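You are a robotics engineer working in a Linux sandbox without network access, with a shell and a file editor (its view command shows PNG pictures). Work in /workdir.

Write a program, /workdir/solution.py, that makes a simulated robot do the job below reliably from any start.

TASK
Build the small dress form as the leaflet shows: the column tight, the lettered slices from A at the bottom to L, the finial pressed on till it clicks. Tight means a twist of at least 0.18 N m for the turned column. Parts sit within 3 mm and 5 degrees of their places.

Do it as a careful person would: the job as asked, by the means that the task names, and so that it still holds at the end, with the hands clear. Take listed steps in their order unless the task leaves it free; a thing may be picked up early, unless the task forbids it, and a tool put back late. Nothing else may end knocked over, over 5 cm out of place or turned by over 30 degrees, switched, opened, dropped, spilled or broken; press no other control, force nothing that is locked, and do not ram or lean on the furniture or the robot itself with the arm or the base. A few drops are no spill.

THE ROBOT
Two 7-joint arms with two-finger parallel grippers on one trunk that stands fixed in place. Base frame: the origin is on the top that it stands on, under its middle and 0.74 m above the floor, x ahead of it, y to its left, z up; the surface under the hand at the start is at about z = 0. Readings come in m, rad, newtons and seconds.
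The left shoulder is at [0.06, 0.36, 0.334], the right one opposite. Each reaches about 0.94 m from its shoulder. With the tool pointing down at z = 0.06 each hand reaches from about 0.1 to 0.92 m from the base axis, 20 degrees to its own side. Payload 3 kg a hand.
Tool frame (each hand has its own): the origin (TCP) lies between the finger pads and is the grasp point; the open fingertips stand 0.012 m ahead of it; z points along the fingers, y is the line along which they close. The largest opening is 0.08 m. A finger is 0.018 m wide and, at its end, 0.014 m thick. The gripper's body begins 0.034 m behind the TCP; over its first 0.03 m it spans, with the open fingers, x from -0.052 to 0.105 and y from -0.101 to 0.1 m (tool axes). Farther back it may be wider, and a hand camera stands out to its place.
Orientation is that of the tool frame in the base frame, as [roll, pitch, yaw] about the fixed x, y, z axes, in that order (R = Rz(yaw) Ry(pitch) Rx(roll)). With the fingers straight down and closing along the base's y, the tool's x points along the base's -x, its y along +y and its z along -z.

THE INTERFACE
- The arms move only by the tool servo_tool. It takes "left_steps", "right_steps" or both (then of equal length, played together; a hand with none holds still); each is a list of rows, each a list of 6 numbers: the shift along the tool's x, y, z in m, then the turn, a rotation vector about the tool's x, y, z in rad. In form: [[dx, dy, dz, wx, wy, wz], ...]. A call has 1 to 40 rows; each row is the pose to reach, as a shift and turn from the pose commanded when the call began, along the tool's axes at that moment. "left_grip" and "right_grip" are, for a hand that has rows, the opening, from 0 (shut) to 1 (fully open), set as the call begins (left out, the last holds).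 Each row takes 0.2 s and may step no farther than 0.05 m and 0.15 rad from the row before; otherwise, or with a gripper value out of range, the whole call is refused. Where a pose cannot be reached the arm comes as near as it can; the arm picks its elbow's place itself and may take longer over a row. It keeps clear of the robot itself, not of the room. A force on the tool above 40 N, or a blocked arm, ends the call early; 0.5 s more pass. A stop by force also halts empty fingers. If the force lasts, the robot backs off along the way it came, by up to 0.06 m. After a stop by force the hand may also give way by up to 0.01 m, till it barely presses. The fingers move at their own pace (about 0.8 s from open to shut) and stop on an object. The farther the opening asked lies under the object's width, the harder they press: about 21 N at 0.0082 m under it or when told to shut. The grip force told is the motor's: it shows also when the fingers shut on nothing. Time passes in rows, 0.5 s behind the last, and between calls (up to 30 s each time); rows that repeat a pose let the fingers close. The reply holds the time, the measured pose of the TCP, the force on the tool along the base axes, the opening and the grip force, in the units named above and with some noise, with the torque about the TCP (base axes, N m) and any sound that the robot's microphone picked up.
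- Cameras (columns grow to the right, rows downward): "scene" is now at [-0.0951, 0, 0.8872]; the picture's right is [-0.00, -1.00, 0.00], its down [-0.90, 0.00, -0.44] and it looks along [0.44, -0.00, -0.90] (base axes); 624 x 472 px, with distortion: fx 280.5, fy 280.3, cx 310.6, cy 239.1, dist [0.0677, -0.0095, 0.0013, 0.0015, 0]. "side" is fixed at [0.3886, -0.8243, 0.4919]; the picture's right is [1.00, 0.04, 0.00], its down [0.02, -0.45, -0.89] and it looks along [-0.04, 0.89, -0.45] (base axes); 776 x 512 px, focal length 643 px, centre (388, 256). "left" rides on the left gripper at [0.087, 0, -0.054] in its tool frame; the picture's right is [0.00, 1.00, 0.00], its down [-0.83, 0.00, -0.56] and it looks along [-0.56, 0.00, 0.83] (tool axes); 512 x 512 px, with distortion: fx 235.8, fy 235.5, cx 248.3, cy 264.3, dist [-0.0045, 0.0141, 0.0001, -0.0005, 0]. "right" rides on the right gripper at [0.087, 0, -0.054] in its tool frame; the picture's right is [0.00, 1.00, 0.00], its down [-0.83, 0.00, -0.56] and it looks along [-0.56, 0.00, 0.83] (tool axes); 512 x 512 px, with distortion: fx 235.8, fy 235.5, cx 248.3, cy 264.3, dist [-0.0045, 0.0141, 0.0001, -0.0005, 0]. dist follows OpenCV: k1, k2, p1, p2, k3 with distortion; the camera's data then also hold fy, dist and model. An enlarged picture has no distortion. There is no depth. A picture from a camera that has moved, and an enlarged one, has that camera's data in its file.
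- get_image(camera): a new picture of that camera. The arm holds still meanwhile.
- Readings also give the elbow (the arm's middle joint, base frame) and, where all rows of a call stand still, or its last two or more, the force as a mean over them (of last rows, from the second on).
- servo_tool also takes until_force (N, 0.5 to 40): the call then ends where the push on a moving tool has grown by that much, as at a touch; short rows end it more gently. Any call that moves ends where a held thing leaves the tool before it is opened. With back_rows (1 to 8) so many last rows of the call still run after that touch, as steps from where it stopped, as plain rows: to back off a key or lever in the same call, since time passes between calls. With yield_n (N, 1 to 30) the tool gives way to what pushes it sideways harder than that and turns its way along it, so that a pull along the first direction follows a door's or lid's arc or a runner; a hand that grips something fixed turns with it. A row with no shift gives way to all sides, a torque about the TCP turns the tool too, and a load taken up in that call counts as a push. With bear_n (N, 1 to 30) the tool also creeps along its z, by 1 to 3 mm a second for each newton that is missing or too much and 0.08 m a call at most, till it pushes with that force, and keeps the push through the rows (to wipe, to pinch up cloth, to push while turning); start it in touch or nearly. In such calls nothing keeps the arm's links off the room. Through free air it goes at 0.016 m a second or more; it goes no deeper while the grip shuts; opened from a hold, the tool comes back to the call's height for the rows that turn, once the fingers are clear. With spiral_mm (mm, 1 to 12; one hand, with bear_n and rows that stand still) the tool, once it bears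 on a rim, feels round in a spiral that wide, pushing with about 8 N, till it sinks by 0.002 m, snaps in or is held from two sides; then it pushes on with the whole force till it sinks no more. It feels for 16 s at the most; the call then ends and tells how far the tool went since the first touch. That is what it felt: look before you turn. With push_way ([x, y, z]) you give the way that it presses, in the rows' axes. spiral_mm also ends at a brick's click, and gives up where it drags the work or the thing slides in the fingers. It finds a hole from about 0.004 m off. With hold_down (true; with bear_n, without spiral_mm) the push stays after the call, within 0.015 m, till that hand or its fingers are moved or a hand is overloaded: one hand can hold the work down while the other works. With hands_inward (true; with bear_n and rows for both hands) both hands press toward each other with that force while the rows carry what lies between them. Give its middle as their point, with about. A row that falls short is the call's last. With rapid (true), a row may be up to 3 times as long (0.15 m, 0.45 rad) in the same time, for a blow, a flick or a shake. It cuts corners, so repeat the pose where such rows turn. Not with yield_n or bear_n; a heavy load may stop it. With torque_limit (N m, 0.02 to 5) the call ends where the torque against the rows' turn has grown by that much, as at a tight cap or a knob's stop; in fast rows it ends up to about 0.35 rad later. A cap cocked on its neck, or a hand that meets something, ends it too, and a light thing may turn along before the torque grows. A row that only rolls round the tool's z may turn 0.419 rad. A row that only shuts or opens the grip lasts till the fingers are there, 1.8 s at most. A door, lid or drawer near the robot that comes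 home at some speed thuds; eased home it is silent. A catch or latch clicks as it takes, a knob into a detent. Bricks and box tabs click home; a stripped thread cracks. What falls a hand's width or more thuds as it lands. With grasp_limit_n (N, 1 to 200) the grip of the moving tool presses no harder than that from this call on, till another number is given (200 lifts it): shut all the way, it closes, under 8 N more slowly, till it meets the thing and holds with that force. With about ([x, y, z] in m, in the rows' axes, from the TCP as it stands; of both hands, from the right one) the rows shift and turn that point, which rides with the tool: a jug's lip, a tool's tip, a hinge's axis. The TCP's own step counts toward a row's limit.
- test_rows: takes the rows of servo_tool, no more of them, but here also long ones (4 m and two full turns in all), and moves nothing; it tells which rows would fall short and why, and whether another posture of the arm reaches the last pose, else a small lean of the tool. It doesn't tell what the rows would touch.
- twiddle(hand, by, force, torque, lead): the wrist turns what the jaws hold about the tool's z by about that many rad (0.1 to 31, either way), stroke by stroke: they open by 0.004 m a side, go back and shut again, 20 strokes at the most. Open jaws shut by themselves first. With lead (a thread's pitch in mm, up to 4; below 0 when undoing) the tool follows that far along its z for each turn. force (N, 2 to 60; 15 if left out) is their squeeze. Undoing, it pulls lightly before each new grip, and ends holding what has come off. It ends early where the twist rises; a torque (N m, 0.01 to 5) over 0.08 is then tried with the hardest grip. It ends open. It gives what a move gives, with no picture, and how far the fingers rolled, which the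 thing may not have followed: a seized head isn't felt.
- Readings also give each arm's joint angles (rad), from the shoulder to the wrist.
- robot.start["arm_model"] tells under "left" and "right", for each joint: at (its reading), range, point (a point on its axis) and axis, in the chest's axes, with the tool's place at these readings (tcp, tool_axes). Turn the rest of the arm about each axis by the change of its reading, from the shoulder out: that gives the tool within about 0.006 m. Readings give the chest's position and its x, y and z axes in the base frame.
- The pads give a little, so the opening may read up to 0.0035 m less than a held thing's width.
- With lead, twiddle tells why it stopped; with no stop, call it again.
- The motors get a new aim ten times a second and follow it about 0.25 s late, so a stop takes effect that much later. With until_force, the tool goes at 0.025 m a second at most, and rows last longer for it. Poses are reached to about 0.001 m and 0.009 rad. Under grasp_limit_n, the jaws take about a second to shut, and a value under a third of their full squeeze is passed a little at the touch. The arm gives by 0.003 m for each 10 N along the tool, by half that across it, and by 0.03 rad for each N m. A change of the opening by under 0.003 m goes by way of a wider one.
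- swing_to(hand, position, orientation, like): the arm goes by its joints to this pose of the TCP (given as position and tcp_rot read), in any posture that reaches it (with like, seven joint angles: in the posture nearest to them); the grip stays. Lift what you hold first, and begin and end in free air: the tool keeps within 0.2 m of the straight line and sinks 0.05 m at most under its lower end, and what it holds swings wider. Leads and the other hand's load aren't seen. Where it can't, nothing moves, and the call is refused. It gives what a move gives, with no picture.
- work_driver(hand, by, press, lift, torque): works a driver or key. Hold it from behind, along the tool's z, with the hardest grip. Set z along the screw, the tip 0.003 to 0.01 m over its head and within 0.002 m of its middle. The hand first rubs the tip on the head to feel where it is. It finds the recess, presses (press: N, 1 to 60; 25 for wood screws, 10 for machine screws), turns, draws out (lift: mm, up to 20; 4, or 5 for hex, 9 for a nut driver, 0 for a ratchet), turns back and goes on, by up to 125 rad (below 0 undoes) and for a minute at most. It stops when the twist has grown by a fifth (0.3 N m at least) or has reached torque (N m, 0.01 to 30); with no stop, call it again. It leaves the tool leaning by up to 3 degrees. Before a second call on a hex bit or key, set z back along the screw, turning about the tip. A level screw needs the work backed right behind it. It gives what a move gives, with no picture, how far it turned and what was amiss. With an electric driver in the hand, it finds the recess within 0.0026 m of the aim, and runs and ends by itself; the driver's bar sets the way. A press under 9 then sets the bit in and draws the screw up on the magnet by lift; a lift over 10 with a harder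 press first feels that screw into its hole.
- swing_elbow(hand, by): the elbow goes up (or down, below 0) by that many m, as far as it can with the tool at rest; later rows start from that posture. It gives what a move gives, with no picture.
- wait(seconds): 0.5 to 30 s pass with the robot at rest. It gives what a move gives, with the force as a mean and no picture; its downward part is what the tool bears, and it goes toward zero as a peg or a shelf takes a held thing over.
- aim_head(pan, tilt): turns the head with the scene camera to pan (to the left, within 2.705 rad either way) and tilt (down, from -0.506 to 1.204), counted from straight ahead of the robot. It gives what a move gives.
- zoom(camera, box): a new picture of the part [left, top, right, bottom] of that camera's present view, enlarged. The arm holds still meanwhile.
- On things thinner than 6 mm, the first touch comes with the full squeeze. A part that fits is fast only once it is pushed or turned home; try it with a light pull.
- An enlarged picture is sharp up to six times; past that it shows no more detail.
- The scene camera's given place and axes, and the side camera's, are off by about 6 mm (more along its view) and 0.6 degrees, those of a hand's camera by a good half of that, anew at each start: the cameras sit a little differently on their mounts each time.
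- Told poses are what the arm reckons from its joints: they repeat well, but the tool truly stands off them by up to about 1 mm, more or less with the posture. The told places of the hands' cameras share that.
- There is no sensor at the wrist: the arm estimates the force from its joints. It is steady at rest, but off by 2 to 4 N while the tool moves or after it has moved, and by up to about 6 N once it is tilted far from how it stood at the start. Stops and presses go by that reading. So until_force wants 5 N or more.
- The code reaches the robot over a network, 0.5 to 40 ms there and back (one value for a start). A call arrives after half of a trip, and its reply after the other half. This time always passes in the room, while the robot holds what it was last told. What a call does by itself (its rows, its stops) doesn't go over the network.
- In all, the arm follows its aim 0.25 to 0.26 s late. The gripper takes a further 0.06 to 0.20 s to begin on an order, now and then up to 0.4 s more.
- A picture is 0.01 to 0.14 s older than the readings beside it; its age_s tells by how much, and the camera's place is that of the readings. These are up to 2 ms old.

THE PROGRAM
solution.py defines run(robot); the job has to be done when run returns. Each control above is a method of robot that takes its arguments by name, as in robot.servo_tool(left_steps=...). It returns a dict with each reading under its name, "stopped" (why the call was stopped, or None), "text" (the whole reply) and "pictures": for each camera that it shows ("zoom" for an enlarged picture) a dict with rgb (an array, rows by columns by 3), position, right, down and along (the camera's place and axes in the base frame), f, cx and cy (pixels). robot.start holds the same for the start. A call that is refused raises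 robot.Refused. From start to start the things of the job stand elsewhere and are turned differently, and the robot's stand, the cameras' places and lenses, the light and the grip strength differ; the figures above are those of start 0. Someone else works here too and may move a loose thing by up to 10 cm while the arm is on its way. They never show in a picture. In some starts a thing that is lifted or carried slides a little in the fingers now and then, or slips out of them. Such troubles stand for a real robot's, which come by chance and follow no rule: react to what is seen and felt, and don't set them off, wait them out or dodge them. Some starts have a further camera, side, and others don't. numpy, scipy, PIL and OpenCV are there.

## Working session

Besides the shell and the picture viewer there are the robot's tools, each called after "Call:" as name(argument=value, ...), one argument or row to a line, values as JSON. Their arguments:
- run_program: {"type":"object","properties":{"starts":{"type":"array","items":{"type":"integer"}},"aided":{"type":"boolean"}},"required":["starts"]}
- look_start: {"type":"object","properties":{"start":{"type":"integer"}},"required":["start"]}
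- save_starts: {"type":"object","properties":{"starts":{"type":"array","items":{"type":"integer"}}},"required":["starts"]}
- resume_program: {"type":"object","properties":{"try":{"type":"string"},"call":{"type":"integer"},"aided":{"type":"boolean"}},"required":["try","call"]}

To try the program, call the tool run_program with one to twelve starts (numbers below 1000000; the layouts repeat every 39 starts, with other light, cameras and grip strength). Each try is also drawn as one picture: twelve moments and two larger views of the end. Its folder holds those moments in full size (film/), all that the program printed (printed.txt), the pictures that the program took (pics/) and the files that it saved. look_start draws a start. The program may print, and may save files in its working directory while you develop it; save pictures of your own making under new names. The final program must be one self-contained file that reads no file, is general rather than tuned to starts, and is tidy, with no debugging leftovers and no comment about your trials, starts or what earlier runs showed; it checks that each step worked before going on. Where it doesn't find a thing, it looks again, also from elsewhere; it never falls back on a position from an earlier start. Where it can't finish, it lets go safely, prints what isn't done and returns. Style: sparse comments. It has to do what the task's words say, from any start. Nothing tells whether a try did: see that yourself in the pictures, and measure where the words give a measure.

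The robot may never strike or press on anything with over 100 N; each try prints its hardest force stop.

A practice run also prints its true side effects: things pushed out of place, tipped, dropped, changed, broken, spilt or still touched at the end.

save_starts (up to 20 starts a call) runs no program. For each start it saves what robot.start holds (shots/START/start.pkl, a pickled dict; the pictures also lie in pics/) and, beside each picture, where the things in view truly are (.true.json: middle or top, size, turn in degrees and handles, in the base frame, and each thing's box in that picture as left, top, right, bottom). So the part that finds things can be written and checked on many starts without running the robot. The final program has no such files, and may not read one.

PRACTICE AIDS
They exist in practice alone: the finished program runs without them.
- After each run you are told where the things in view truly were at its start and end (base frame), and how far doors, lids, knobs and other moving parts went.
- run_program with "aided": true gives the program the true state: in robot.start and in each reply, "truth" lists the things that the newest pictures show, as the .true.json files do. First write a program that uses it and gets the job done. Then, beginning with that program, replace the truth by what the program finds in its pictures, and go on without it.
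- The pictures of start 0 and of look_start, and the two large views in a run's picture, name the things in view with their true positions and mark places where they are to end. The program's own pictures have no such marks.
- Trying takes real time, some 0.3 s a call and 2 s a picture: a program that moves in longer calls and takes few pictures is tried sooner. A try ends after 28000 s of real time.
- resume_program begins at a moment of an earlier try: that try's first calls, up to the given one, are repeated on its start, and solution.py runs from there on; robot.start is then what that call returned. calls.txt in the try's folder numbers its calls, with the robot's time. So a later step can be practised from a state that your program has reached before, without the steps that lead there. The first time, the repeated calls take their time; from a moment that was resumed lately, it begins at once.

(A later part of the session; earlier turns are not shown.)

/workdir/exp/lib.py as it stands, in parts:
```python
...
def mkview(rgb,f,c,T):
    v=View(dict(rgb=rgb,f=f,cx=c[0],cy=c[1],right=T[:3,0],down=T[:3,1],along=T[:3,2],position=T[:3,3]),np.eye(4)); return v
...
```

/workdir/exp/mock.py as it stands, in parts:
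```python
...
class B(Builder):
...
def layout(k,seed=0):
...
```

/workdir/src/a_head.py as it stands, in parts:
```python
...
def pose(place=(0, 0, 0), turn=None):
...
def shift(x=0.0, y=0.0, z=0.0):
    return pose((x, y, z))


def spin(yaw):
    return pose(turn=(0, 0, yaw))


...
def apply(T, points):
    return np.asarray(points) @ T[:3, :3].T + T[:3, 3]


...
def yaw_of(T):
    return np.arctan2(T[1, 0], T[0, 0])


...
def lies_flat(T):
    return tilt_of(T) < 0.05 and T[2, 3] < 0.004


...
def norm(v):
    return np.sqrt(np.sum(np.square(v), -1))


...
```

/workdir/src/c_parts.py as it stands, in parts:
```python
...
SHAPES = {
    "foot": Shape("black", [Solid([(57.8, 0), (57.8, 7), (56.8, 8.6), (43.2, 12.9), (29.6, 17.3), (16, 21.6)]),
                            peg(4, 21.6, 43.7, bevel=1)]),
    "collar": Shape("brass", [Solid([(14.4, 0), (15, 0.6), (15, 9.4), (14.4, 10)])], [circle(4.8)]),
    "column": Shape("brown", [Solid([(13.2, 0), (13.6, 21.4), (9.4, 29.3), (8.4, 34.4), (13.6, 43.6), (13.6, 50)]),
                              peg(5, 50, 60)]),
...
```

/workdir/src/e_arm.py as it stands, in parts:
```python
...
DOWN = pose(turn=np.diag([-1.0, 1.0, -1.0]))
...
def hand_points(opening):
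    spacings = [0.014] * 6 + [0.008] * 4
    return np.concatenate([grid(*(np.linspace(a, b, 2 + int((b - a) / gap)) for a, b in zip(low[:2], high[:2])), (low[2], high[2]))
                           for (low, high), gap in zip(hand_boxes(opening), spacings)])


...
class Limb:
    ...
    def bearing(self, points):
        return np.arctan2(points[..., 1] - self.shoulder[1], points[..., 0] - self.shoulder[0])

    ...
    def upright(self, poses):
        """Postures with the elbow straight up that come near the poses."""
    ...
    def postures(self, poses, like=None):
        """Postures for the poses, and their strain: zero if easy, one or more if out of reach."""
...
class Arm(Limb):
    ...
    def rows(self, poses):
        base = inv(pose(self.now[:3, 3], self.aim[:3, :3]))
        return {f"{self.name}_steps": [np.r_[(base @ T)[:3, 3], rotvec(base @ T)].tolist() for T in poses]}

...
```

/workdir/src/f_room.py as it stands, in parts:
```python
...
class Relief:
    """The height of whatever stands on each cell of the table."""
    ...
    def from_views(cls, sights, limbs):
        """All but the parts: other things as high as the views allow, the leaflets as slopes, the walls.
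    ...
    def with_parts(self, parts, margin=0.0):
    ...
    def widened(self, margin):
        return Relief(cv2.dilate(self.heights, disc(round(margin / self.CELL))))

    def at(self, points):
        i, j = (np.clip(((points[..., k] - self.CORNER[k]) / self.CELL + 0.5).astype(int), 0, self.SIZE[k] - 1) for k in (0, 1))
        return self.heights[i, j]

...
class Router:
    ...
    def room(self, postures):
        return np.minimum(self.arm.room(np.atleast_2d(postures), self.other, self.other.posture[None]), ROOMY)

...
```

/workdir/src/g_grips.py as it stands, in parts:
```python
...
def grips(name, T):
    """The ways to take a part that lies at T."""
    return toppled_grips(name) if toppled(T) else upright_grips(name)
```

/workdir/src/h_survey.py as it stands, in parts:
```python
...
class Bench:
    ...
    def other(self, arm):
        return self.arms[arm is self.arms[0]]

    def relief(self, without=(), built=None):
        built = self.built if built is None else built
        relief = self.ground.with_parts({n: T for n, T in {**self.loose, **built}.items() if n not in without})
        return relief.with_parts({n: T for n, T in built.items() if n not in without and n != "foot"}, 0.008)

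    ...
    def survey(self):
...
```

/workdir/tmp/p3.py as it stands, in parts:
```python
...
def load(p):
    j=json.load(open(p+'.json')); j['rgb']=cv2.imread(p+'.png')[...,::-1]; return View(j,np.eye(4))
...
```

```bash
cd /workdir && cat src/j_track.py src/k_build.py
```

```text
# ---------------------------------------------------------------- keeping track

ON_TOWER = (0.005, 0.005, 0.002, 0.006, 0.006, 0.1)
IN_HAND = (0.002, 0.0006, 0.001, 0.01, 0.015, 0.05)
SLIPPED = (0.004, 0.0006, 0.003, 0.01, 0.08, 0.05)
ANYHOW = (0.02, 0.02, 0.008, 0.2, 0.2, 0.3)


def attitudes(name):
    """Turns in which a fallen part may come to rest: flat, leaning on something, and toppled."""
    if SHAPES[name].round:
        kinds = (([(0, 0)], [0]), ([(0, 0.3)], AROUND[::3]), ([(0, np.pi / 2)], AROUND))
    else:
        kinds = (([(0, 0)], AROUND), ([(0.3, 0), (-0.3, 0), (0, 0.25), (0, -0.25)], AROUND), ([(2.9, 0), (-2.9, 0)], AROUND))
    return [[spin(yaw) @ pose(turn=(x, y, 0)) for x, y in tilts for yaw in yaws] for tilts, yaws in kinds]


class Tracker(Planner):
    """Measures the parts closely, and finds again what has moved or fallen."""

    def __init__(self, robot):
        super().__init__(robot)
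        self.tower_in_doubt = False

    def screen(self, arm, names):
        """Tells which points the hand and the named parts of the tower hide."""
        parts = [(SHAPES[n], inv(self.built[n])) for n in names]
        return lambda points, eye: np.any([arm.hides(points, eye)]
                                          + [s.hides(apply(T, points), apply(T, eye)) for s, T in parts], 0)

    def measure(self, arm, name, guesses, slack, span=0.008, hidden=None, frame=None):
        """A part's pose in a close picture, and how well the picture agrees with it."""
        view = arm.look(np.concatenate([frame_of(name, T, span + 0.004) for T in guesses]))
        found = search(view, SHAPES[name], guesses, span, slack, frame, hidden or arm.hides)
        log("   measure", keep(view, name, found[0], f"{found[1]:.2f}", hidden or arm.hides), name, round(found[1], 2), show(found[0]), "moved", six(inv(guesses[0]) @ found[0]), truth_of(name, found[0]))  # DEV
        return found

    def note(self, name, T):
        """Records where a loose part lies; a toppled round one is turned so that its x axis points down."""
        T = shift(z=max(-apply(T, SHAPES[name].points)[:, 2].min() - 0.5 * MM, 0)) @ T
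        if tilt_of(T) < 0.05:
            T = level(T)
        elif SHAPES[name].round and toppled(T):
            T = T @ spin(np.arctan2(-T[2, 1], -T[2, 0]))
        self.loose[name] = T

    def take_stock(self, view):
        """Parts in whose place the view shows the bare table count as missing."""
        table = is_table(hues(view, {})).astype(np.float32)
        for name, T in list(self.loose.items()):
            uv = view.project(apply(T, SHAPES[name].body.rings().mean(0) * (0.55, 0.55, 1)))
            if view.shows(uv).all() and sample(table, uv[None]).mean() > 0.25:
                self.lose(name, T[:3, 3])

    def look_around(self, place):
        """Looks at a place from low down on several sides, to learn how high the things around it are."""
        for heading in AROUND[::2]:
            poses = [tool_pose(place + apply(spin(heading), (-back, 0, z)), heading + turn)
                     for back, z, turn in grid((0.16, 0.1), (0.16, 0.22), (0, 0.6, -0.6))]
            costs = [self.efforts(arm, poses, OPEN, self.relief()) + 0.1 * np.arange(len(poses)) + 2 * norm(arm.shoulder - place)
                     for arm in self.ready_arms]
            if np.isfinite(np.min(costs)):
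                which, k = np.unravel_index(np.argmin(costs), np.shape(costs))
                arm = self.ready_arms[which]
                with contextlib.suppress(NoWay):
                    self.travel(arm, poses[k])
                    arm.set_opening(OPEN)
                    self.sights.append((arm.look(), {}))
        self.ground = Relief.from_views(self.sights, self.arms)
        dump("around", dict(views=[(v.rgb, v.f, v.centre, v.T) for v, _ in self.sights], loose=self.loose, heights=self.ground.heights))  # DEV

    def locate(self, arm, name):
        before = self.loose[name]
        T, agreement = self.measure(arm, name, [before], ON_TABLE if lies_flat(before) else ANYHOW, 0.012)
        if agreement < LIKELY:
            raise Lost(name, before[:3, 3])
        self.note(name, T)
        distance, angle = apart(before, self.loose[name])
        if distance > 0.012 or angle > 0.2:
            raise Trouble(f"{name} lies otherwise than thought")
        return self.loose[name]

    def gauge_hold(self, arm):
        """Measures how the part sits in the fingers."""
        name, hidden = arm.hold.name, functools.partial(arm.hides, with_load=False)
        slid = [pose((x, 0, z), (0, turn, 0)) for x, z, turn in grid((0,), (0, 0.004, -0.004), (0, 0.15, -0.15, 0.3, -0.3))]
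        found = self.measure(arm, name, [arm.now @ arm.hold.part], IN_HAND, 0.006, hidden, arm.now)
        if found[1] < SURE or apart(found[0], arm.now @ arm.hold.part)[0] > 1.5 * MM:
            other = self.measure(arm, name, [arm.now @ change @ arm.hold.part for change in slid], SLIPPED, 0.01, hidden, arm.now)
            found = other if other[1] > found[1] + 0.03 else found
        if found[1] < LIKELY:
            raise Unseen(f"{name} cannot be made out in the fingers")
        arm.hold = arm.hold._replace(part=inv(arm.now) @ found[0])

    def gauge_tower(self, arm, name, proud=0.0):
        """Measures where the tower stands by one of its parts; gives how far that part is above its seat."""
        above = [n for n in self.built if self.built[n][2, 3] > self.built[name][2, 3] + MM]
        T, agreement = self.measure(arm, name, [self.built[name] @ shift(z=proud)], ON_TOWER, hidden=self.screen(arm, above))
        if agreement < LIKELY:
            self.tower_in_doubt = True
            raise Unseen(f"{name} is not seen where it was put")
        self.move_tower(name, T)
        return T[2, 3] - self.built[name][2, 3]

    def move_tower(self, name, T):
        change = level(T) @ inv(self.built[name])
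        change[2, 3] = 0
        foot = self.built["foot"]
        self.built = {n: change @ part for n, part in self.built.items()}
        # A small change higher up is the play of the joints.
        if "hip" in self.built and norm((T - foot)[:2, 3]) < 0.005:
            self.built["foot"] = foot

    def find_tower(self):
        """Finds the top of the tower again; parts that are no longer on it count as missing."""
        for name in reversed(list(self.built)):
            T, shape = self.built[name], SHAPES[name]
            steps = (0, -0.04, 0.04, -0.08, 0.08) if shape.round else (0,)
            guesses = [shift(x, y) @ T @ spin(yaw) for x, y, yaw in grid(steps, steps, (0,) if shape.round else AROUND)]
            for side in (0.08, -0.08, 0.2):
                arm = self.overlook(T[0, 3] + 0.04, T[1, 3] + side)
                found, agreement = self.measure(arm, name, guesses, ROUGH, 0.022)
                if agreement > (SURE + LIKELY) / 2:
                    self.move_tower(name, found)
                    self.tower_in_doubt = False
                    self.checked.clear()
                    return
            if name == "foot":
                raise Trouble("the foot is not found")
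            self.lose(name, self.built.pop(name)[:3, 3])

    def find(self, name):
        """Looks for a missing part, from ever farther around where it was last."""
        near, shape = self.missing[name], SHAPES[name]
        top = max(self.built, key=lambda n: self.built[n][2, 3])
        best = (None, LIKELY)
        for count, (x, side) in enumerate(((0.42, 0), (0.42, 0.2), (0.42, -0.2), (0.54, 0.1), (0.54, -0.1),
                                           (0.34, 0), (0.42, 0.5), (0.42, -0.5), (0.42, 0.9), (0.42, -0.9))):
            with contextlib.suppress(NoWay):
                arm = self.overlook(x, near[1] + side)
                view = arm.look()
                self.take_stock(view)
                known = {n: T for n, T in {**self.loose, **self.built}.items() if n != "foot"}
                places = [np.r_[middle, 0] for colour, _, middle, _ in patches(view, known)
                          if alike(colour, shape.colour) and (count >= 3 or self.ground.at(middle) < 0.015)]
                places = sorted(places, key=lambda place: norm(place - near))[:3]
                if norm((near - self.built[top][:3, 3])[:2]) < 0.1:
                    places.append(apply(self.built[top], (0, 0, (SHAPES[top].seat + SHAPES[top].height) / 2)))
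                for place in places:
                    found = self.make_out(arm, name, place)
                    if found[1] > best[1] and all(apart(found[0], T)[0] > 0.007 for T in known.values()):
                        best = found
                    if best[1] > SURE:
                        break
            if best[1] > SURE or best[0] is not None and count >= 2:
                self.note(name, best[0])
                del self.missing[name]
                return self.checked.discard(name)
        raise Trouble(f"{name} is not found")

    def make_out(self, arm, name, place):
        """Fits a part near a place, in the plainest attitude that will do."""
        hidden = self.screen(arm, [n for n in self.built if n != "foot"])
        best = (None, 0.0)
        for count, turns in enumerate(attitudes(name)):
            guesses = [SHAPES[name].resting(place, turn) for turn in turns]
            found = self.measure(arm, name, guesses, ANYHOW if count else ROUGH, 0.024, hidden)
            if not count or found[1] > best[1] + 0.04 * count:
                best = found
            if best[1] > SURE + 0.1 * (not count):
                break
        return best


# ---------------------------------------------------------------- building

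PITCH = 1.25 * MM
TIGHT = 0.3
# How far above its seat a part may stand before it is screwed or pressed home.
PROUD = {"column": 0.008, "finial": 0.007}


class Builder(Tracker):
    """Moves the parts."""

    def __init__(self, robot):
        super().__init__(robot)
        self.unfastened, self.looked_around = set(), []

    def approach(self, arm, name, grip):
        """Takes the hand just over a part; gives the pose for the grip."""
        goal = self.loose[name] @ grip.tool
        hover = shift(z=frame_of(name, self.loose[name], 0.034)[:, 2].max() - goal[2, 3])
        arm.set_opening(grip.opening or 0.05)
        self.travel(arm, hover @ goal)
        goal = self.locate(arm, name) @ grip.tool
        arm.go(shift(z=-0.016) @ hover @ goal)
        return goal

    def pick(self, arm, name, grip):
        goal = self.approach(arm, name, grip)
        try:
            arm.line(goal, 0.005, until_force=8)
            if arm.now[2, 3] > goal[2, 3] + 0.003:
                raise Trouble(f"something is in the way of the fingers at {name}")
            goal = self.locate(arm, name) @ grip.tool
            arm.settle(goal, (0, 0, 0), MM)
            arm.set_opening(0)
            if not -0.005 < arm.gap - grip.width < 0.003:
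                raise Trouble(f"the fingers did not close on {name}")
        except Trouble:
            arm.set_opening(grip.opening)
            raise
        part = inv(arm.now) @ self.loose.pop(name)
        part[1, 3] = inv(grip.tool)[1, 3]
        arm.hold = Hold(name, part, arm.gap)
        arm.lift(0.03, 0.012)

    def release(self, arm):
        """Opens the fingers and lifts them clear."""
        hold, arm.hold = arm.hold, None
        clear = frame_of(hold.name, arm.now @ hold.part, 0.028)[:, 2].max()
        arm.set_opening(min(hold.width + 0.016, OPEN))
        arm.lift(max(clear - arm.now[2, 3], 0.02))

    def lower(self, arm, target, force=8, step=0.0025):
        """Lowers the held part till it bears; gives how far above the target it then is."""
        goal = target @ inv(arm.hold.part)
        arm.lift(goal[2, 3] - arm.now[2, 3] - 0.003, step, until_force=force)
        return (arm.now @ arm.hold.part)[2, 3] - target[2, 3]

    def set_down(self, arm, target):
        name = arm.hold.name
        self.travel(arm, shift(z=0.045) @ target @ inv(arm.hold.part))
        with contextlib.suppress(Unseen):
            self.gauge_hold(arm)
        arm.go(shift(z=0.04) @ target @ inv(arm.hold.part))
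        if self.lower(arm, target, 7, 0.004) > 0.005:
            self.ground = self.ground.with_parts({name: target @ shift(z=MM - SHAPES[name].seat)})
            raise Trouble(f"something is in the way under {name}")
        self.release(arm)
        if lies_flat(target):
            self.loose[name] = target
        else:
            self.lose(name, target[:3, 3])

    def slide_along(self, arm, name, touch, target):
        """Presses a fingertip on a part and draws it over the table."""
        goal = self.approach(arm, name, touch)
        move = (target - self.loose[name])[:2, 3]
        arm.set_opening(touch.opening)
        arm.line(shift(z=-0.004) @ goal, 0.002, until_force=6)
        self.lose(name, target[:3, 3])
        arm.lift(-0.002)
        arm.line(pose(arm.now[:3, 3] + np.r_[move, 0], arm.aim[:3, :3]), 0.005, until_force=15)
        arm.lift(0.03)

    def put_away(self, arm):
        """Sets the held part down at a free place."""
        name, part, _ = arm.hold
        places = self.resting_places(name, arm.now[:3, 3] * (1, 1, 0))
        for turn in (np.eye(4), inv(level(arm.now @ part)) @ arm.now @ part) if places else ():
            targets = [SHAPES[name].resting(T[:3, 3], spin(yaw_of(T)) @ turn) for T, _ in places]
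            poses = np.array(targets) @ inv(part)
            costs = self.efforts(arm, shift(z=0.004) @ poses, arm.gap + 0.016, self.relief()) + [cost for _, cost in places]
            if np.isfinite(costs.min()):
                self.failed.append((arm, poses[costs.argmin()]))
                self.set_down(arm, targets[costs.argmin()])
                return self.failed.pop()
        raise NoWay(f"{name} cannot be put down")

    def lookout(self, arm, goal, name):
        """A pose near goal from which the camera sees the top of the named part past the load."""
        shape = SHAPES[name]
        points = apply(self.built[name], shape.points[shape.points[:, 2] >= shape.rim])
        steps = grid((0, -0.03, -0.055, -0.08, -0.105), (0, -0.04, 0.04), (0.045, 0.075, 0.11))
        poses = [pose(apply(spin(yaw_of(goal)), step)) @ goal for step in steps]
        costs = 0.4 * self.efforts(arm, poses, arm.gap, self.relief()) + 2 * norm(steps * (1, 2, 1))
        for k, T in enumerate(poses):
            framed = arm.camera.plain.shows(arm.camera.plain.pixels(apply(inv(T @ arm.mount), points)), 25)
            hidden = arm.hides(apply(arm.now @ inv(T), points), apply(arm.now, CAMERA_PLACE))
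            costs[k] += 2 * np.mean(hidden | ~framed)
        return poses[costs.argmin()]

    def fit_on(self, arm, target):
        """Lowers the held part onto the pins of the tower; gives its seat, as this hand measures it, and the gap left."""
        name = arm.hold.name
        pin = PINS.get(name, under(name))
        for nudges in ([(0, 0)], [(0, 0)], [(0, 0), (1, 0), (-1, 0), (0, 1), (0, -1)]):
            self.travel(arm, self.lookout(arm, target @ inv(arm.hold.part), pin))
            rise = self.gauge_tower(arm, pin)
            self.gauge_hold(arm)
            seat = self.tower(name)[name]
            depth = self.built[pin][2, 3] + SHAPES[pin].height - seat[2, 3]
            plumb = np.clip((self.built["foot"] - seat)[:2, 3] / 2, -0.4 * MM, 0.4 * MM)
            target = shift(z=rise) @ (seat if name in SLICES else pose(seat[:3, 3], target[:3, :3]))
            above = shift(*plumb, depth + 0.003) @ target @ inv(arm.hold.part)
            arm.go(shift(z=0.012) @ above, above)
            for nudge in 1.8 * MM * np.array(nudges):
                arm.settle(shift(*nudge) @ above, arm.hold.part[:3, 3], 0.5 * MM)
                left = self.lower(arm, target)
                log("   LEFT", name, round(left * 1000, 1), "of", round(depth * 1000, 1), "rise", round(rise * 1000, 1), six(inv(target) @ arm.now @ arm.hold.part))  # DEV
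                if left < PROUD.get(name, 0.002):
                    return target, left
                arm.lift(depth + 0.004 - left, 0.008)
            arm.lift(0.01)
        raise Trouble(f"{name} does not go onto {pin}")

    def mount(self, arm, target):
        name = arm.hold.name
        self.sounds.clear()
        target, left = self.fit_on(arm, target)
        self.release(arm)
        T, agreement = self.measure(arm, name, [target @ shift(z=left)], ON_TOWER)
        if agreement < LIKELY or T[2, 3] - target[2, 3] > PROUD.get(name, 0.0025):
            raise Lost(name, target[:3, 3])
        self.built[name] = pose(self.tower(name)[name][:3, 3], target[:3, :3])
        self.unfastened |= {name} & set(PROUD)

    def longest_stroke(self):
        """The arm that can roll farthest on the column, the yaw at which it begins, and how far it gets."""
        place = apply(self.built["column"], upright_grips("column")[0].tool[:3, 3])
        strokes = []
        for arm in self.ready_arms:
            yaws = arm.bearing(place) + arm.side * arm.middle_roll + np.linspace(2.2, -2.2, 23)
            costs = self.efforts(arm, [tool_pose(place, yaw) for yaw in yaws], 0.04, self.relief(built={}))
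            for run, in ndimage.find_objects(ndimage.label(np.isfinite(costs))[0]):
                merit = np.ptp(yaws[run]) - costs[run].mean() - norm(arm.now[:3, 3] - place)
                strokes.append((merit, arm, yaws[run][0], np.ptp(yaws[run])))
        if not any(stroke[3] > 0.7 for stroke in strokes):
            raise NoWay("no hand can turn the column")
        return max((stroke for stroke in strokes if stroke[3] > 0.7), key=lambda stroke: stroke[0])[1:]

    def screw(self):
        """Runs the column down in long strokes, till it is seated and the twist stops two strokes in a row."""
        arm, yaw, stroke = self.longest_stroke()
        grip, proud, stops = upright_grips("column")[0], 0.004, 0

        def first_pose():
            return tool_pose(self.built["column"][:3, 3] + grip.tool[:3, 3] + (0, 0, proud), yaw)

        arm.set_opening(grip.opening)
        self.travel(arm, shift(z=0.04) @ first_pose())
        self.make_way(arm, arm.posture + np.outer((-0.6, 0, 0.6), (-1, 0, 1, 0, -0.5, 0, 0)))
        for _ in range(5 + int(50 / stroke)):
            proud = self.gauge_tower(arm, "column", proud)
            arm.go(first_pose())
            arm.settle(first_pose(), (0, 0, 0), 0.8 * MM)
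            try:
                arm.set_opening(0)
                # Bearing down keeps the foot from turning along.
                arm.lift(-0.004)
                sink = np.clip(proud, 0, PITCH * stroke / (2 * np.pi))
                rolled = arm.roll(stroke, 0.08 if stops else 0.15 if proud < 1.6 * MM else 0.4, sink, torque_limit=TIGHT)
            finally:
                arm.set_opening(grip.opening)
            log("   stroke", round(rolled, 2), "of", round(stroke, 1), "proud", round(proud * 1000, 1), truth_of("foot"))  # DEV
            stops = stops + 1 if rolled < stroke - 0.1 and proud < 2 * MM else 0
            if stops >= 2:
                self.unfastened.remove("column")
                return arm.lift(0.045)
            arm.roll(-rolled, 0.4)
        raise Trouble("the column does not come tight")

    def press(self):
        """Presses the finial home with a fingertip."""
        top = apply(self.built["finial"], (0, 0, SHAPES["finial"].height + TIP))
        poses = [tool_pose(top, yaw) for yaw in AROUND]
        costs = [self.efforts(arm, poses, 0.0, self.relief(built={})) + [0.2 * sum(apart(arm.now, T)) for T in poses]
                 for arm in self.ready_arms]
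        which, k = np.unravel_index(np.argmin(costs), np.shape(costs))
        arm = self.ready_arms[which]
        self.travel(arm, shift(z=0.03) @ poses[k])
        proud = self.gauge_tower(arm, "finial", 0.003)
        top = apply(self.built["finial"], (0, 0, SHAPES["finial"].height + TIP))
        above = tool_pose(top + (0, 0, proud + 0.004), AROUND[k]) @ shift(y=0.005)
        arm.set_opening(0)
        arm.go(above)
        for force in (15, 25, 35):
            arm.lift(top[2] - arm.now[2, 3] - 0.012, 0.001, until_force=force)
            log("   press", force, round((arm.now[2, 3] - top[2]) * 1000, 1), self.sounds)  # DEV
            arm.go(above)
            if clicked := self.sounds & {"click", "snap"}:
                break
        arm.lift(0.02, opening=0.04)
        proud = self.gauge_tower(arm, "finial")
        log("   pressed", round(proud * 1000, 1))  # DEV
        if not clicked:
            raise Trouble("the finial does not click")
        self.unfastened.remove("finial")

    def carry_out(self, plan):
        _, name, arm, grip, target, use = plan
        log("PLAN", name, plan.arm.name, round(plan.cost, 1), "grip", round(plan.grip.cost, 1), "lean", round(tilt_of(self.loose[name] @ plan.grip.tool @ DOWN), 2), "use", plan.use, show(plan.target))  # DEV
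        self.failed.append((arm, self.loose[name] @ grip.tool))
        if use == SLIDE:
            self.slide_along(arm, name, grip, target)
        else:
            self.pick(arm, name, grip)
            (self.mount if use == MOUNT else self.set_down)(arm, target)
            self.failed.pop()

    def back_off(self):
        """Lifts the hands over everything that may have moved."""
        top = max(T[2, 3] + SHAPES[name].height for name, T in self.built.items())
        for arm in self.arms:
            with contextlib.suppress(Trouble):
                self.rise(arm, max(top, 0.07) + 0.08)

    def step(self, name):
        """Sets right what went wrong before, then moves or fastens one part."""
        if self.tower_in_doubt:
            return self.find_tower()
        for arm in self.arms:
            if arm.hold:
                self.put_away(arm)
        for lost in set(self.missing) - (self.checked - {name}):
            self.checked.add(lost)
            return self.find(lost)
        for later in set(self.loose) - self.checked - {name}:
            self.checked.add(later)
            if self.hemmed_in(later) and (plan := self.detour(later)).arm:
                return self.carry_out(plan)
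        if name in self.built:
            return self.screw() if name == "column" else self.press()
        plan, place = self.plan(name), self.loose[name][:3, 3]
        if plan.arm is None and all(norm(place - seen) > 0.03 for seen in self.looked_around):
            self.looked_around.append(place)
            return self.look_around(place)
        return self.carry_out(plan if plan.arm else self.make_room(name))

    def todo(self):
        return [name for name in ORDER if name not in self.built or name in self.unfastened]

    def assemble(self):
        steps, troubles = Counter(), Counter()
        while self.todo():
            name = self.todo()[0]
            steps[name] += 1
            if steps[name] > 40:
                raise Trouble(f"{name} gets no nearer to its place")
            checkpoint(self, name)  # DEV
            try:
                self.step(name)
            except Trouble as trouble:
                log("TROUBLE", type(trouble).__name__, trouble); print("T:", trouble)  # DEV
                if isinstance(trouble, Lost):
                    self.lose(*trouble.args)
                troubles[name] += 1
                if troubles[name] > 10:
                    raise
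                self.back_off()

    def stand_clear(self):
        for arm in self.arms:
            with contextlib.suppress(Trouble):
                if arm.hold:
                    self.put_away(arm)
            with contextlib.suppress(Trouble):
                if arm.hold:
                    arm.lift(-arm.now[2, 3], 0.004, until_force=7)
                    self.release(arm)
            with contextlib.suppress(Trouble):
                self.travel(arm, arm.parks[0])


def run(robot):
    spy(robot)  # DEV
    builder = Builder(robot)
    try:
        builder.survey()
        builder.assemble()
    except Trouble as trouble:
        print(f"Stopped: {trouble}.")
    finally:
        builder.stand_clear()
        print("Not done: " + ", ".join(builder.todo()) if builder.todo() else "The dress form is built.")
    print("real", round(_tm.time() - _T0), "cpu", round(_tm.process_time()))  # DEV
```

```bash
cd /workdir && cat exp/dev.py exp/lib.py exp/why.py exp/mock.py; cat lg.sh f.sh
```

```text
import pickle as _pk, time as _tm  # DEV
_T0 = _tm.time()  # DEV
_LOG = open("log.txt", "w")  # DEV
def log(*a): print(f"[{_tm.time() - _T0:5.0f}]", *a, file=_LOG, flush=True)  # DEV
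def dump(name, x): _pk.dump(x, open(name + ".pkl", "wb"))  # DEV
np.set_printoptions(suppress=True, linewidth=200)  # DEV
def log_reply(arm, control, reply):  # DEV
    extra = [l for l in reply['text'].splitlines() if not l.startswith(('left_','right_','time','chest','head','left joints','right joints','stops so far','truth'))]  # DEV
    log(f"  {reply['time']:.1f} {arm.name[0]} {control[:5]} {(np.array(arm.read('position'))*1000).round(1).tolist()} yaw {yaw_of(arm.now @ DOWN):.2f} gap {arm.gap*1000:.1f} F {arm.read('contact_force')} M {arm.read('joint angles')}", *extra)  # DEV
def show(T): return f"{(T[:3,3]*1000).round(1).tolist()} yaw {np.degrees(yaw_of(T)):.1f} up {T[:3,2].round(3).tolist()}"  # DEV
def six(T): return (np.r_[T[:3,3], rotvec(T)]*1000).round(1).tolist()  # DEV
_N = [0]  # DEV
def keep(view, name, T, note, hidden=None):  # DEV
    _N[0] += 1  # DEV
    im = np.ascontiguousarray(view.rgb[..., ::-1]).copy()  # DEV
    for u, v in outline(view, SHAPES[name], T, hidden)[1]: cv2.circle(im, (int(round(u*16)), int(round(v*16))), 12, (0,255,255), -1, cv2.LINE_AA, 4)  # DEV
    cv2.putText(im, f"{_N[0]} {name} {note}", (4, 18), 0, 0.6, (255,255,255), 2)  # DEV
    cv2.imwrite(f"m{_N[0]:03d}_{name}.jpg", im)  # DEV
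    return _N[0]  # DEV
_TRUTH = [[]]  # DEV
def spy(robot):  # DEV
    z = Camera.zoom  # DEV
    def zoom(self, box):  # DEV
        reply = self.robot.zoom(camera=self.name, box=[int(b) for b in box])  # DEV
        _TRUTH[0] = reply.get("truth", [])  # DEV
        return View(reply["pictures"]["zoom"], self.fix)  # DEV
    Camera.zoom = zoom  # DEV
def truth_of(name, T=None):  # DEV
    t = _TRUTH[0]  # DEV
    if not t: return ""  # DEV
    dump("truth", t)  # DEV
    t = t if isinstance(t, list) else t.get("things", t)  # DEV
    key = "slice" if name in SLICES else name  # DEV
    try: c = [x for x in t if key in x["name"].split()[-1] or key == x["name"].split()[0] == "hip"]  # DEV
    except Exception: return "?"  # DEV
    if T is not None: c = sorted(c, key=lambda x: norm(np.array(x["centre"]) - apply(T, (0, 0, SHAPES[name].height / 2))))[:1]  # DEV
    return "TRUE " + str([(x["centre"], x.get("yaw"), x.get("tilt"), x.get("foot_top_z")) for x in c])  # DEV
def checkpoint(b, name):  # DEV
    t = b.readings["time"]  # DEV
    log("STEP", name, "t", t)  # DEV
    dump(f"ck_{t:.1f}", dict(loose=b.loose, built=b.built, missing=b.missing, checked=b.checked, unfastened=b.unfastened, tower_in_doubt=b.tower_in_doubt, heights=b.ground.heights.astype(np.float16), arms=[dict(fix=a.camera.fix, offsets=a.offsets, calibrated=a.calibrated, hold=a.hold and tuple(a.hold), aim=a.aim, shoulder=a.shoulder, ranges=a.ranges) for a in b.arms]))  # DEV
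import glob, os
os.chdir('/workdir')
_src=''.join(open(f).read() for f in sorted(glob.glob('src/*.py')))
exec('\n'.join(l for l in _src.split('\n') if not l.endswith('# DEV')))
import pickle
np.set_printoptions(suppress=True, linewidth=200)
def mkview(rgb,f,c,T):
    v=View(dict(rgb=rgb,f=f,cx=c[0],cy=c[1],right=T[:3,0],down=T[:3,1],along=T[:3,2],position=T[:3,3]),np.eye(4)); return v
def draw(view,shape,T,hidden=None,gain=1.0):
    im=np.ascontiguousarray(np.clip(view.rgb[...,::-1]*gain,0,255).astype(np.uint8))
    for u,v in outline(view,shape,T,hidden)[1]: cv2.circle(im,(int(round(u*16)),int(round(v*16))),12,(0,255,255),-1,cv2.LINE_AA,4)
    return im
def six(T): return (np.r_[T[:3,3], rotvec(T)]*1000).round(1).tolist()
import sys; sys.path.insert(0,'/workdir/exp')
from mock import *
np.set_printoptions(legacy='1.25')
def why(b,n,top=6):
    p=b.loose[n][:3,3]
    if SHAPES[n].round and lies_flat(b.loose[n]): b.loose[n]=pose(p)@spin(b.arms[int(p[1]<0)].bearing(p))
    T=b.loose[n]; rel=b.relief([n]).widened(.004); out=[]
    for arm in b.arms:
        gs=grips(n,T); P=np.array([T@g.tool for g in gs]); q,s=arm.postures(P); q2,s2=arm.postures(shift(z=.045)@P); o=b.other(arm)
        r=arm.room(q,o,o.upright(o.parks)); r2=arm.room(q2,o,o.upright(o.parks))
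        for k,g in enumerate(gs):
            if max(s[k],s2[k])<1.3:
                h=rel.headroom(arm,q[k:k+1],g.opening)[0]
                bad=max(0,max(s[k],s2[k])-1)*0.1+max(0,-min(r[k],r2[k]))+max(0,-h)
                out.append((bad,f"{arm.name} w{g.width*1000:.0f} z{P[k,2,3]:.3f} lean {np.arcsin(P[k,2,0]):.2f} yaw {yaw_of(P[k]@DOWN):.2f} q{q[k].round(1)} s {s[k]:.2f} {s2[k]:.2f} room {r[k]:.3f} {r2[k]:.3f} head {h:.3f}"))
    for x in sorted(out)[:top]: print(x[1])
if __name__=='__main__':
    why(layout(int(sys.argv[1]),int(sys.argv[3]) if sys.argv[3:] else 0)[0],sys.argv[2])
exec(open('/workdir/exp/lib.py').read())
import sys, json, time, re
from multiprocessing import Pool
class R:
    start=pickle.load(open('shots/0/start.pkl','rb'))
    class Refused(Exception): pass
def setq(arm,q):
    T=arm.links(q[None])[0,6]
    arm.readings[arm.name+'_position']=T[:3,3]; arm.readings[arm.name+'_tcp_rot']=Rotation.from_matrix(T[:3,:3]).as_euler('xyz'); arm.readings[arm.name+'_joint angles']=q; arm.aim=T
def follow(self,poses,opening=None,**o):
    if opening is not None: self.readings[self.name+'_finger_gap']=opening or B.width
    if 'torque_limit' in o: poses=poses[:1]
    for T in poses[::max(1,len(poses)//6)]+poses[-1:]:
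        q,s=self.postures([T],self.posture)
        if s[0]>1.25: break
        setq(self,q[0])
    self.sounds.add('snap'); return dict(stopped=None,text='')
Arm.follow=follow
def swing(self,goal,q): B.swung+=abs(q-self.posture).max()/0.7; setq(self,q)
Arm.swing=swing
class B(Builder):
    width=0; swung=0
    def measure(self,arm,name,guesses,*a,**k): return (self.built[name] if name in self.built else guesses[0]),0.8
    def pick(self,arm,name,grip): B.width=grip.width; super().pick(arm,name,grip)
    def find(self,name): self.loose[name]=shift(*self.missing.pop(name)[:2])@spin(yaw_of(self.last))
    def look_around(self,p): self.notes.append('LOOK')
    def carry_out(self,p):
        name=p.name; self.last=p.target
        if p.cost>1.5 or p.use<2: self.notes.append(f"{name} {p.arm.name[0]}{p.cost:.1f}/{tilt_of(self.loose[name]@p.grip.tool@DOWN):.1f}"+["D","*",""][p.use])
        super().carry_out(p)
    def step(self,name):
        try: super().step(name)
        except Trouble as t: self.notes.append(f"[{name}: {t}]"); raise
def layout(k,seed=0):
    b=B(R); b.notes=[]; rng=np.random.default_rng(k+100*seed)
    for a in b.arms: a.calibrated=True; setq(a,a.postures(a.parks[:1])[0][0])
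    real=[f for f in sorted(glob.glob('runs/*/survey.pkl')) if int(re.search(r'start(\d+)',f)[1])%39==k and int(f[5:8])>=11]
    if real:
        s=pickle.load(open(real[-1],'rb')); b.loose=dict(s['loose'])
        b.ground=Relief.from_views([(mkview(*v),b.loose) for v in s['views']],b.arms)
    else:
        things=max((json.load(open(f)) for f in glob.glob(f'shots/{k}/pics/*.true.json')),key=lambda t:len(str(t)))
        things=things if isinstance(things,list) else things['things']
        for t in things:
            n={'form foot':'foot','column collar':'collar','hip plate':'hip','form neck':'neck'}.get(t['name'])
            if n is None: n=[x for x in SLICES if x not in b.loose][0]
            b.loose[n]=shift(*t['centre'][:2])@spin(np.radians(t['yaw']))
        x=Relief.cells()[...,0]; last=max(apply(T,SHAPES[n].points)[:,0].max() for n,T in b.loose.items())+0.015
        b.ground=Relief(np.maximum(Relief.robot_itself(b.arms),np.where(x>last+0.14,2,np.clip((x-last)*1.75,0,0.275))))
    def free(n,p): return b.relief([n]).widened(SHAPES[n].radius+0.004).at(p)==0 and p[0]>0.09
    for n in SHAPES:
        while n not in b.loose:
            p=np.r_[rng.uniform(0.1,0.55),b.loose['foot'][1,3]+rng.uniform(-.45,.45),0]
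            if free(n,p): b.loose[n]=pose(p)@spin(rng.uniform(0,7))
    if seed:
        for n in ORDER:
            for _ in range(9):
                p=b.loose[n][:3,3]+np.r_[rng.uniform(-.08,.08,2),0]
                if free(n,p): b.loose[n]=pose(p)@spin(rng.uniform(0,7)); break
    b.built={'foot':level(b.loose.pop('foot'))}
    return b,bool(real)
def one(a):
    k,seed=a; t=time.time(); B.swung=0
    try: b,real=layout(k,seed)
    except KeyError as e: return f'{k} no {e}'
    try: b.assemble(); res='ok'
    except Trouble as e:
        n=[n for n in ORDER if n not in b.built]
        res='FAIL '+(f"{n[0]} {b.loose[n[0]][:2,3].round(3)} {np.degrees(yaw_of(b.loose[n[0]])):.0f} foot {b.built['foot'][:2,3].round(3)}" if n and n[0] in b.loose else str(e))
    return f"{k}{'r'*real} {res} sw{B.swung:.0f} "+' '.join(f"{n}{f'x{c}'*(c>1)}" for n,c in Counter(b.notes).items())[:230]
if __name__=='__main__':
    seed=int(sys.argv[1]); ks=[int(a) for a in sys.argv[2:]] or range(39)
    with Pool(os.cpu_count()) as p:
        for r in p.imap(one,[(k,seed) for k in ks]):
            if '[' in r or 'ok' not in r or os.environ.get('V'): print(r,flush=True)
#!/bin/bash
# usage: lg.sh RUN [grep-pattern] : compact log
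grep -v '   patch\|calibration view' runs/$1/log.txt | sed 's/: the force on the tool changed by as much.*/ FORCE/; s/ M \[[^]]*\]//; s/  */ /g; s/, / /g' | grep -E "${2:-.}" | cut -c1-${W:-230}
#!/bin/bash
sed 's/ up \[[^]]*\]//; s/^\[ *[0-9]*\]//; s/stopped (\(left\|right\) hand): the force on the tool passed its limit at \([0-9]*\) N.*/LIMIT \2/; s/stopped in row [0-9]* ([a-z]* hand)//; s/ hand out of reach approached as far as the arm can: row [0-9]*//; s/ servo / /' | cut -c1-${1:-150}
```

```bash
cd /workdir && nproc && cat > exp/why2.py <<'E'
import sys; sys.path.insert(0,'/workdir/exp')
from mock import *
np.set_printoptions(legacy='1.25')
b=layout(int(sys.argv[1]))[0]; n=sys.argv[2]
p=b.loose[n][:3,3]; print(p)
print({m:(T[:2,3]-p[:2]).round(3) for m,T in b.loose.items() if norm(T[:3,3]-p)<0.2})
if SHAPES[n].round and lies_flat(b.loose[n]): b.loose[n]=pose(p)@spin(b.arms[int(p[1]<0)].bearing(p))
T=b.loose[n]; rel=b.relief([n]).widened(.004); out=[]
for arm in b.arms:
    gs=grips(n,T); P=np.array([T@g.tool for g in gs]); q,s=arm.postures(P); q2,s2=arm.postures(shift(z=.045)@P); o=b.other(arm)
    r=arm.room(q,o,o.upright(o.parks)); r2=arm.room(q2,o,o.upright(o.parks))
    for k,g in enumerate(gs):
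        hand=hand_points(round(g.opening,3)); pts=apply(P[k],hand); fl=rel.at(pts)
        least=np.where(hand[:,0]>0.05,0.097,0.102); rr=np.hypot(pts[:,0]-arm.shoulder[0],abs(pts[:,1])-0.36)
        pen=np.where(pts[:,2]<0.16,least-rr,-1); i=pen.argmax(); j=(pts[:,2]-fl).argmin()
        bad=max(pen[i],0)*3+max(0,-(pts[:,2]-fl)[j])*0.2+max(0,min(max(s[k],s2[k]),3)-1)*.05+max(0,-min(r[k],r2[k]))
        out.append((bad,f"{arm.name} w{g.width*1000:.0f} z{P[k,2,3]:.3f} lean {np.arcsin(P[k,2,0]):.2f} yaw {yaw_of(P[k]@DOWN):.2f} s {s[k]:.2f} {s2[k]:.2f} room {r[k]:.3f} keepout {pen[i]:.3f} at {hand[i].round(3)} floor {(pts[:,2]-fl)[j]:.3f} at {hand[j].round(3)} {pts[j].round(3)}"))
for x in sorted(out)[:14]: print(x[1])
E
python3 exp/why2.py 25 neck
```

```text
2
[0.16950208 0.39745632 0.00012621]
{'C': array([ 0.068, -0.087]), 'neck': array([0., 0.])}
left w6 z0.036 lean 1.15 yaw 0.72 s 0.08 0.08 room 0.059 keepout 0.000 at [0.009 0.024 0.012] floor -0.018 at [-0.019  0.048 -0.13 ] [0.238 0.522 0.072]
left w6 z0.037 lean 1.00 yaw 0.33 s 0.00 0.00 room 0.041 keepout -0.004 at [ 0.009 -0.01   0.012] floor -0.042 at [-0.032  0.088 -0.07 ] [0.218 0.507 0.048]
left w6 z0.038 lean 0.93 yaw 0.33 s 0.00 0.00 room 0.033 keepout 0.001 at [ 0.1    0.005 -0.045] floor -0.036 at [-0.032  0.088 -0.07 ] [0.216 0.507 0.054]
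left w24 z0.026 lean 1.00 yaw 0.33 s 0.00 0.00 room 0.045 keepout -0.006 at [ 0.009 -0.019  0.012] floor -0.053 at [-0.032  0.088 -0.07 ] [0.218 0.507 0.037]
left w24 z0.027 lean 0.93 yaw 0.33 s 0.00 0.00 room 0.037 keepout 0.001 at [ 0.1    0.005 -0.045] floor -0.047 at [-0.032  0.088 -0.07 ] [0.216 0.507 0.043]
left w24 z0.025 lean 1.15 yaw 0.72 s 0.08 0.08 room 0.062 keepout 0.002 at [0.009 0.034 0.012] floor -0.029 at [-0.019  0.048 -0.13 ] [0.238 0.522 0.061]
left w25 z0.022 lean 1.00 yaw 0.33 s 0.00 0.00 room 0.047 keepout -0.006 at [ 0.009 -0.02   0.012] floor -0.057 at [-0.032  0.088 -0.07 ] [0.218 0.507 0.033]
left w6 z0.037 lean 1.00 yaw 0.72 s 0.09 0.09 room 0.041 keepout 0.003 at [0.009 0.024 0.012] floor -0.019 at [-0.019  0.034 -0.13 ] [0.241 0.506 0.091]
left w25 z0.022 lean 0.93 yaw 0.33 s 0.00 0.00 room 0.039 keepout 0.001 at [ 0.1    0.005 -0.045] floor -0.052 at [-0.032  0.088 -0.07 ] [0.216 0.507 0.038]
left w25 z0.021 lean 1.15 yaw 0.72 s 0.08 0.08 room 0.064 keepout 0.002 at [0.009 0.034 0.012] floor -0.034 at [-0.019  0.048 -0.13 ] [0.238 0.522 0.056]
left w6 z0.036 lean 1.15 yaw 0.33 s 0.00 0.00 room 0.060 keepout -0.007 at [ 0.009 -0.01   0.012] floor -0.064 at [-0.032  0.088 -0.07 ] [0.221 0.508 0.036]
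left w6 z0.036 lean 1.15 yaw -0.06 s 0.08 0.08 room 0.059 keepout 0.000 at [ 0.009 -0.024  0.012] floor -0.061 at [-0.012  0.102 -0.034] [0.219 0.497 0.039]
left w24 z0.025 lean 1.15 yaw 0.33 s 0.00 0.00 room 0.064 keepout -0.008 at [ 0.009 -0.019  0.012] floor -0.075 at [-0.032  0.088 -0.07 ] [0.221 0.508 0.025]
left w25 z0.021 lean 1.15 yaw 0.33 s 0.00 0.00 room 0.066 keepout -0.008 at [ 0.009 -0.02   0.012] floor -0.080 at [-0.032  0.088 -0.07 ] [0.221 0.508 0.02 ]
```

```bash
cd /workdir && ls runs | tail -30 && python3 exp/sv.py 017_start25:0 017_start25:1 2>&1 | tail -3; cat exp/sv.py
```

```text
009_start2
009_start3
010_start1
011_start0
011_start1
011_start2
011_start24
011_start3
011_start6
012_start0
012_start1
012_start3
012_start4
013_start0
014_start4
015_start4
016_start10
016_start15
016_start25
016_start28
016_start3
016_start30
016_start31
016_start4
017_start15
017_start25
017_start30
017_start31
017_start4
017_start6
"""sv.py RUN... : first survey view + relief"""
exec(open('/workdir/exp/lib.py').read())
import sys
rows=[]
for a in sys.argv[1:]:
    r,_,k=a.partition(':')
    s=pickle.load(open(f'runs/{r}/survey.pkl','rb'))
    h=Relief(s['heights']).with_parts(s['loose']).heights
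    im=cv2.applyColorMap((np.clip(h/0.3,0,1)**0.6*255).astype(np.uint8),cv2.COLORMAP_JET); im[h==0]=255
    im=np.ascontiguousarray(im[44:300,95:455]); im=cv2.resize(im,None,fx=2,fy=2,interpolation=0)
    for n,T in s['loose'].items():
        cv2.putText(im,n[:4],(int(((T[1,3]+1.1)/0.004-95)*2)+8,int(((T[0,3]+0.3)/0.004-44)*2)-8),0,0.45,(0,0,0),1)
    rows.append(np.hstack([cv2.resize(s['views'][int(k or 0)][0][...,::-1],(512,512)),im]))
cv2.imwrite('tmp/m.png',np.vstack(rows))
```

View /workdir/tmp/m.png

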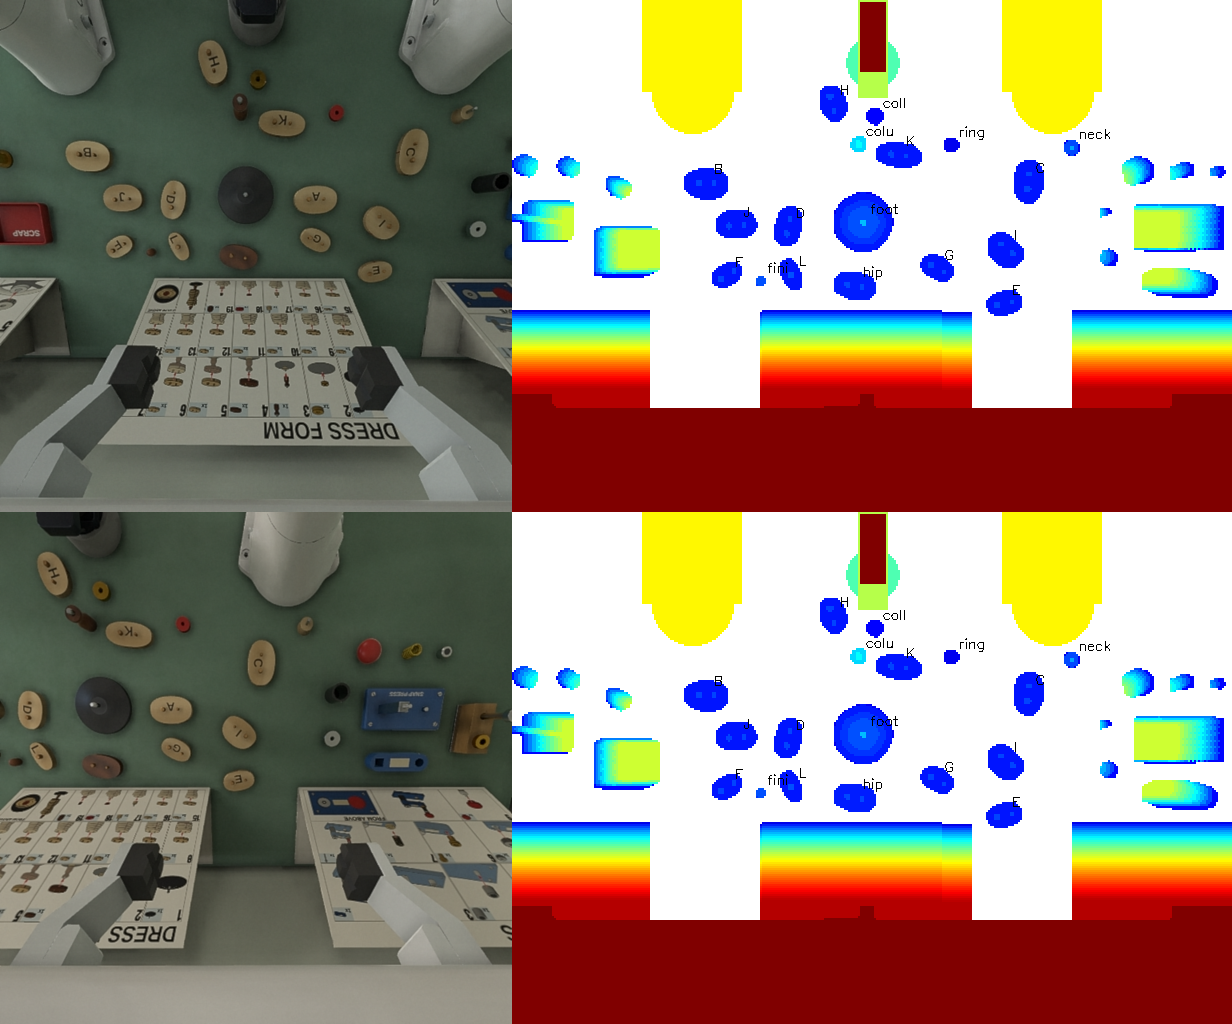

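```bash
cd /workdir && cat > exp/sv2.py <<'E'
"""sv2.py RUN n : recomputed relief after n views"""
import sys; sys.path.insert(0,'/workdir/exp')
from mock import *
b=B(R); rows=[]
for a in sys.argv[1:]:
    r,_,k=a.partition(':'); k=int(k or 1)
    s=pickle.load(open(f'runs/{r}/survey.pkl','rb'))
    rel=Relief.from_views([(mkview(*v),s['loose']) for v in s['views'][:k]],b.arms)
    h=rel.with_parts(s['loose']).heights
    im=cv2.applyColorMap((np.clip(h/0.3,0,1)**0.6*255).astype(np.uint8),cv2.COLORMAP_JET); im[h==0]=255
    im=np.ascontiguousarray(im[44:300]); im=cv2.resize(im,None,fx=1.5,fy=1.5,interpolation=0)
    print(r,k,[v[3][:3,3].round(2).tolist() for v in s['views'][:k]])
    rows.append(np.hstack([cv2.resize(s['views'][k-1][0][...,::-1],(384,384)),im]))
cv2.imwrite('tmp/m.png',np.vstack(rows))
E
python3 exp/sv2.py 017_start6:1 017_start6:2 011_start6:2
```

```text
017_start6 1 [[0.36, -0.05, 0.53]]
017_start6 2 [[0.36, -0.05, 0.53], [0.36, -0.05, 0.53]]
011_start6 2 [[0.36, 0.25, 0.53], [0.36, 0.74, 0.53]]
```

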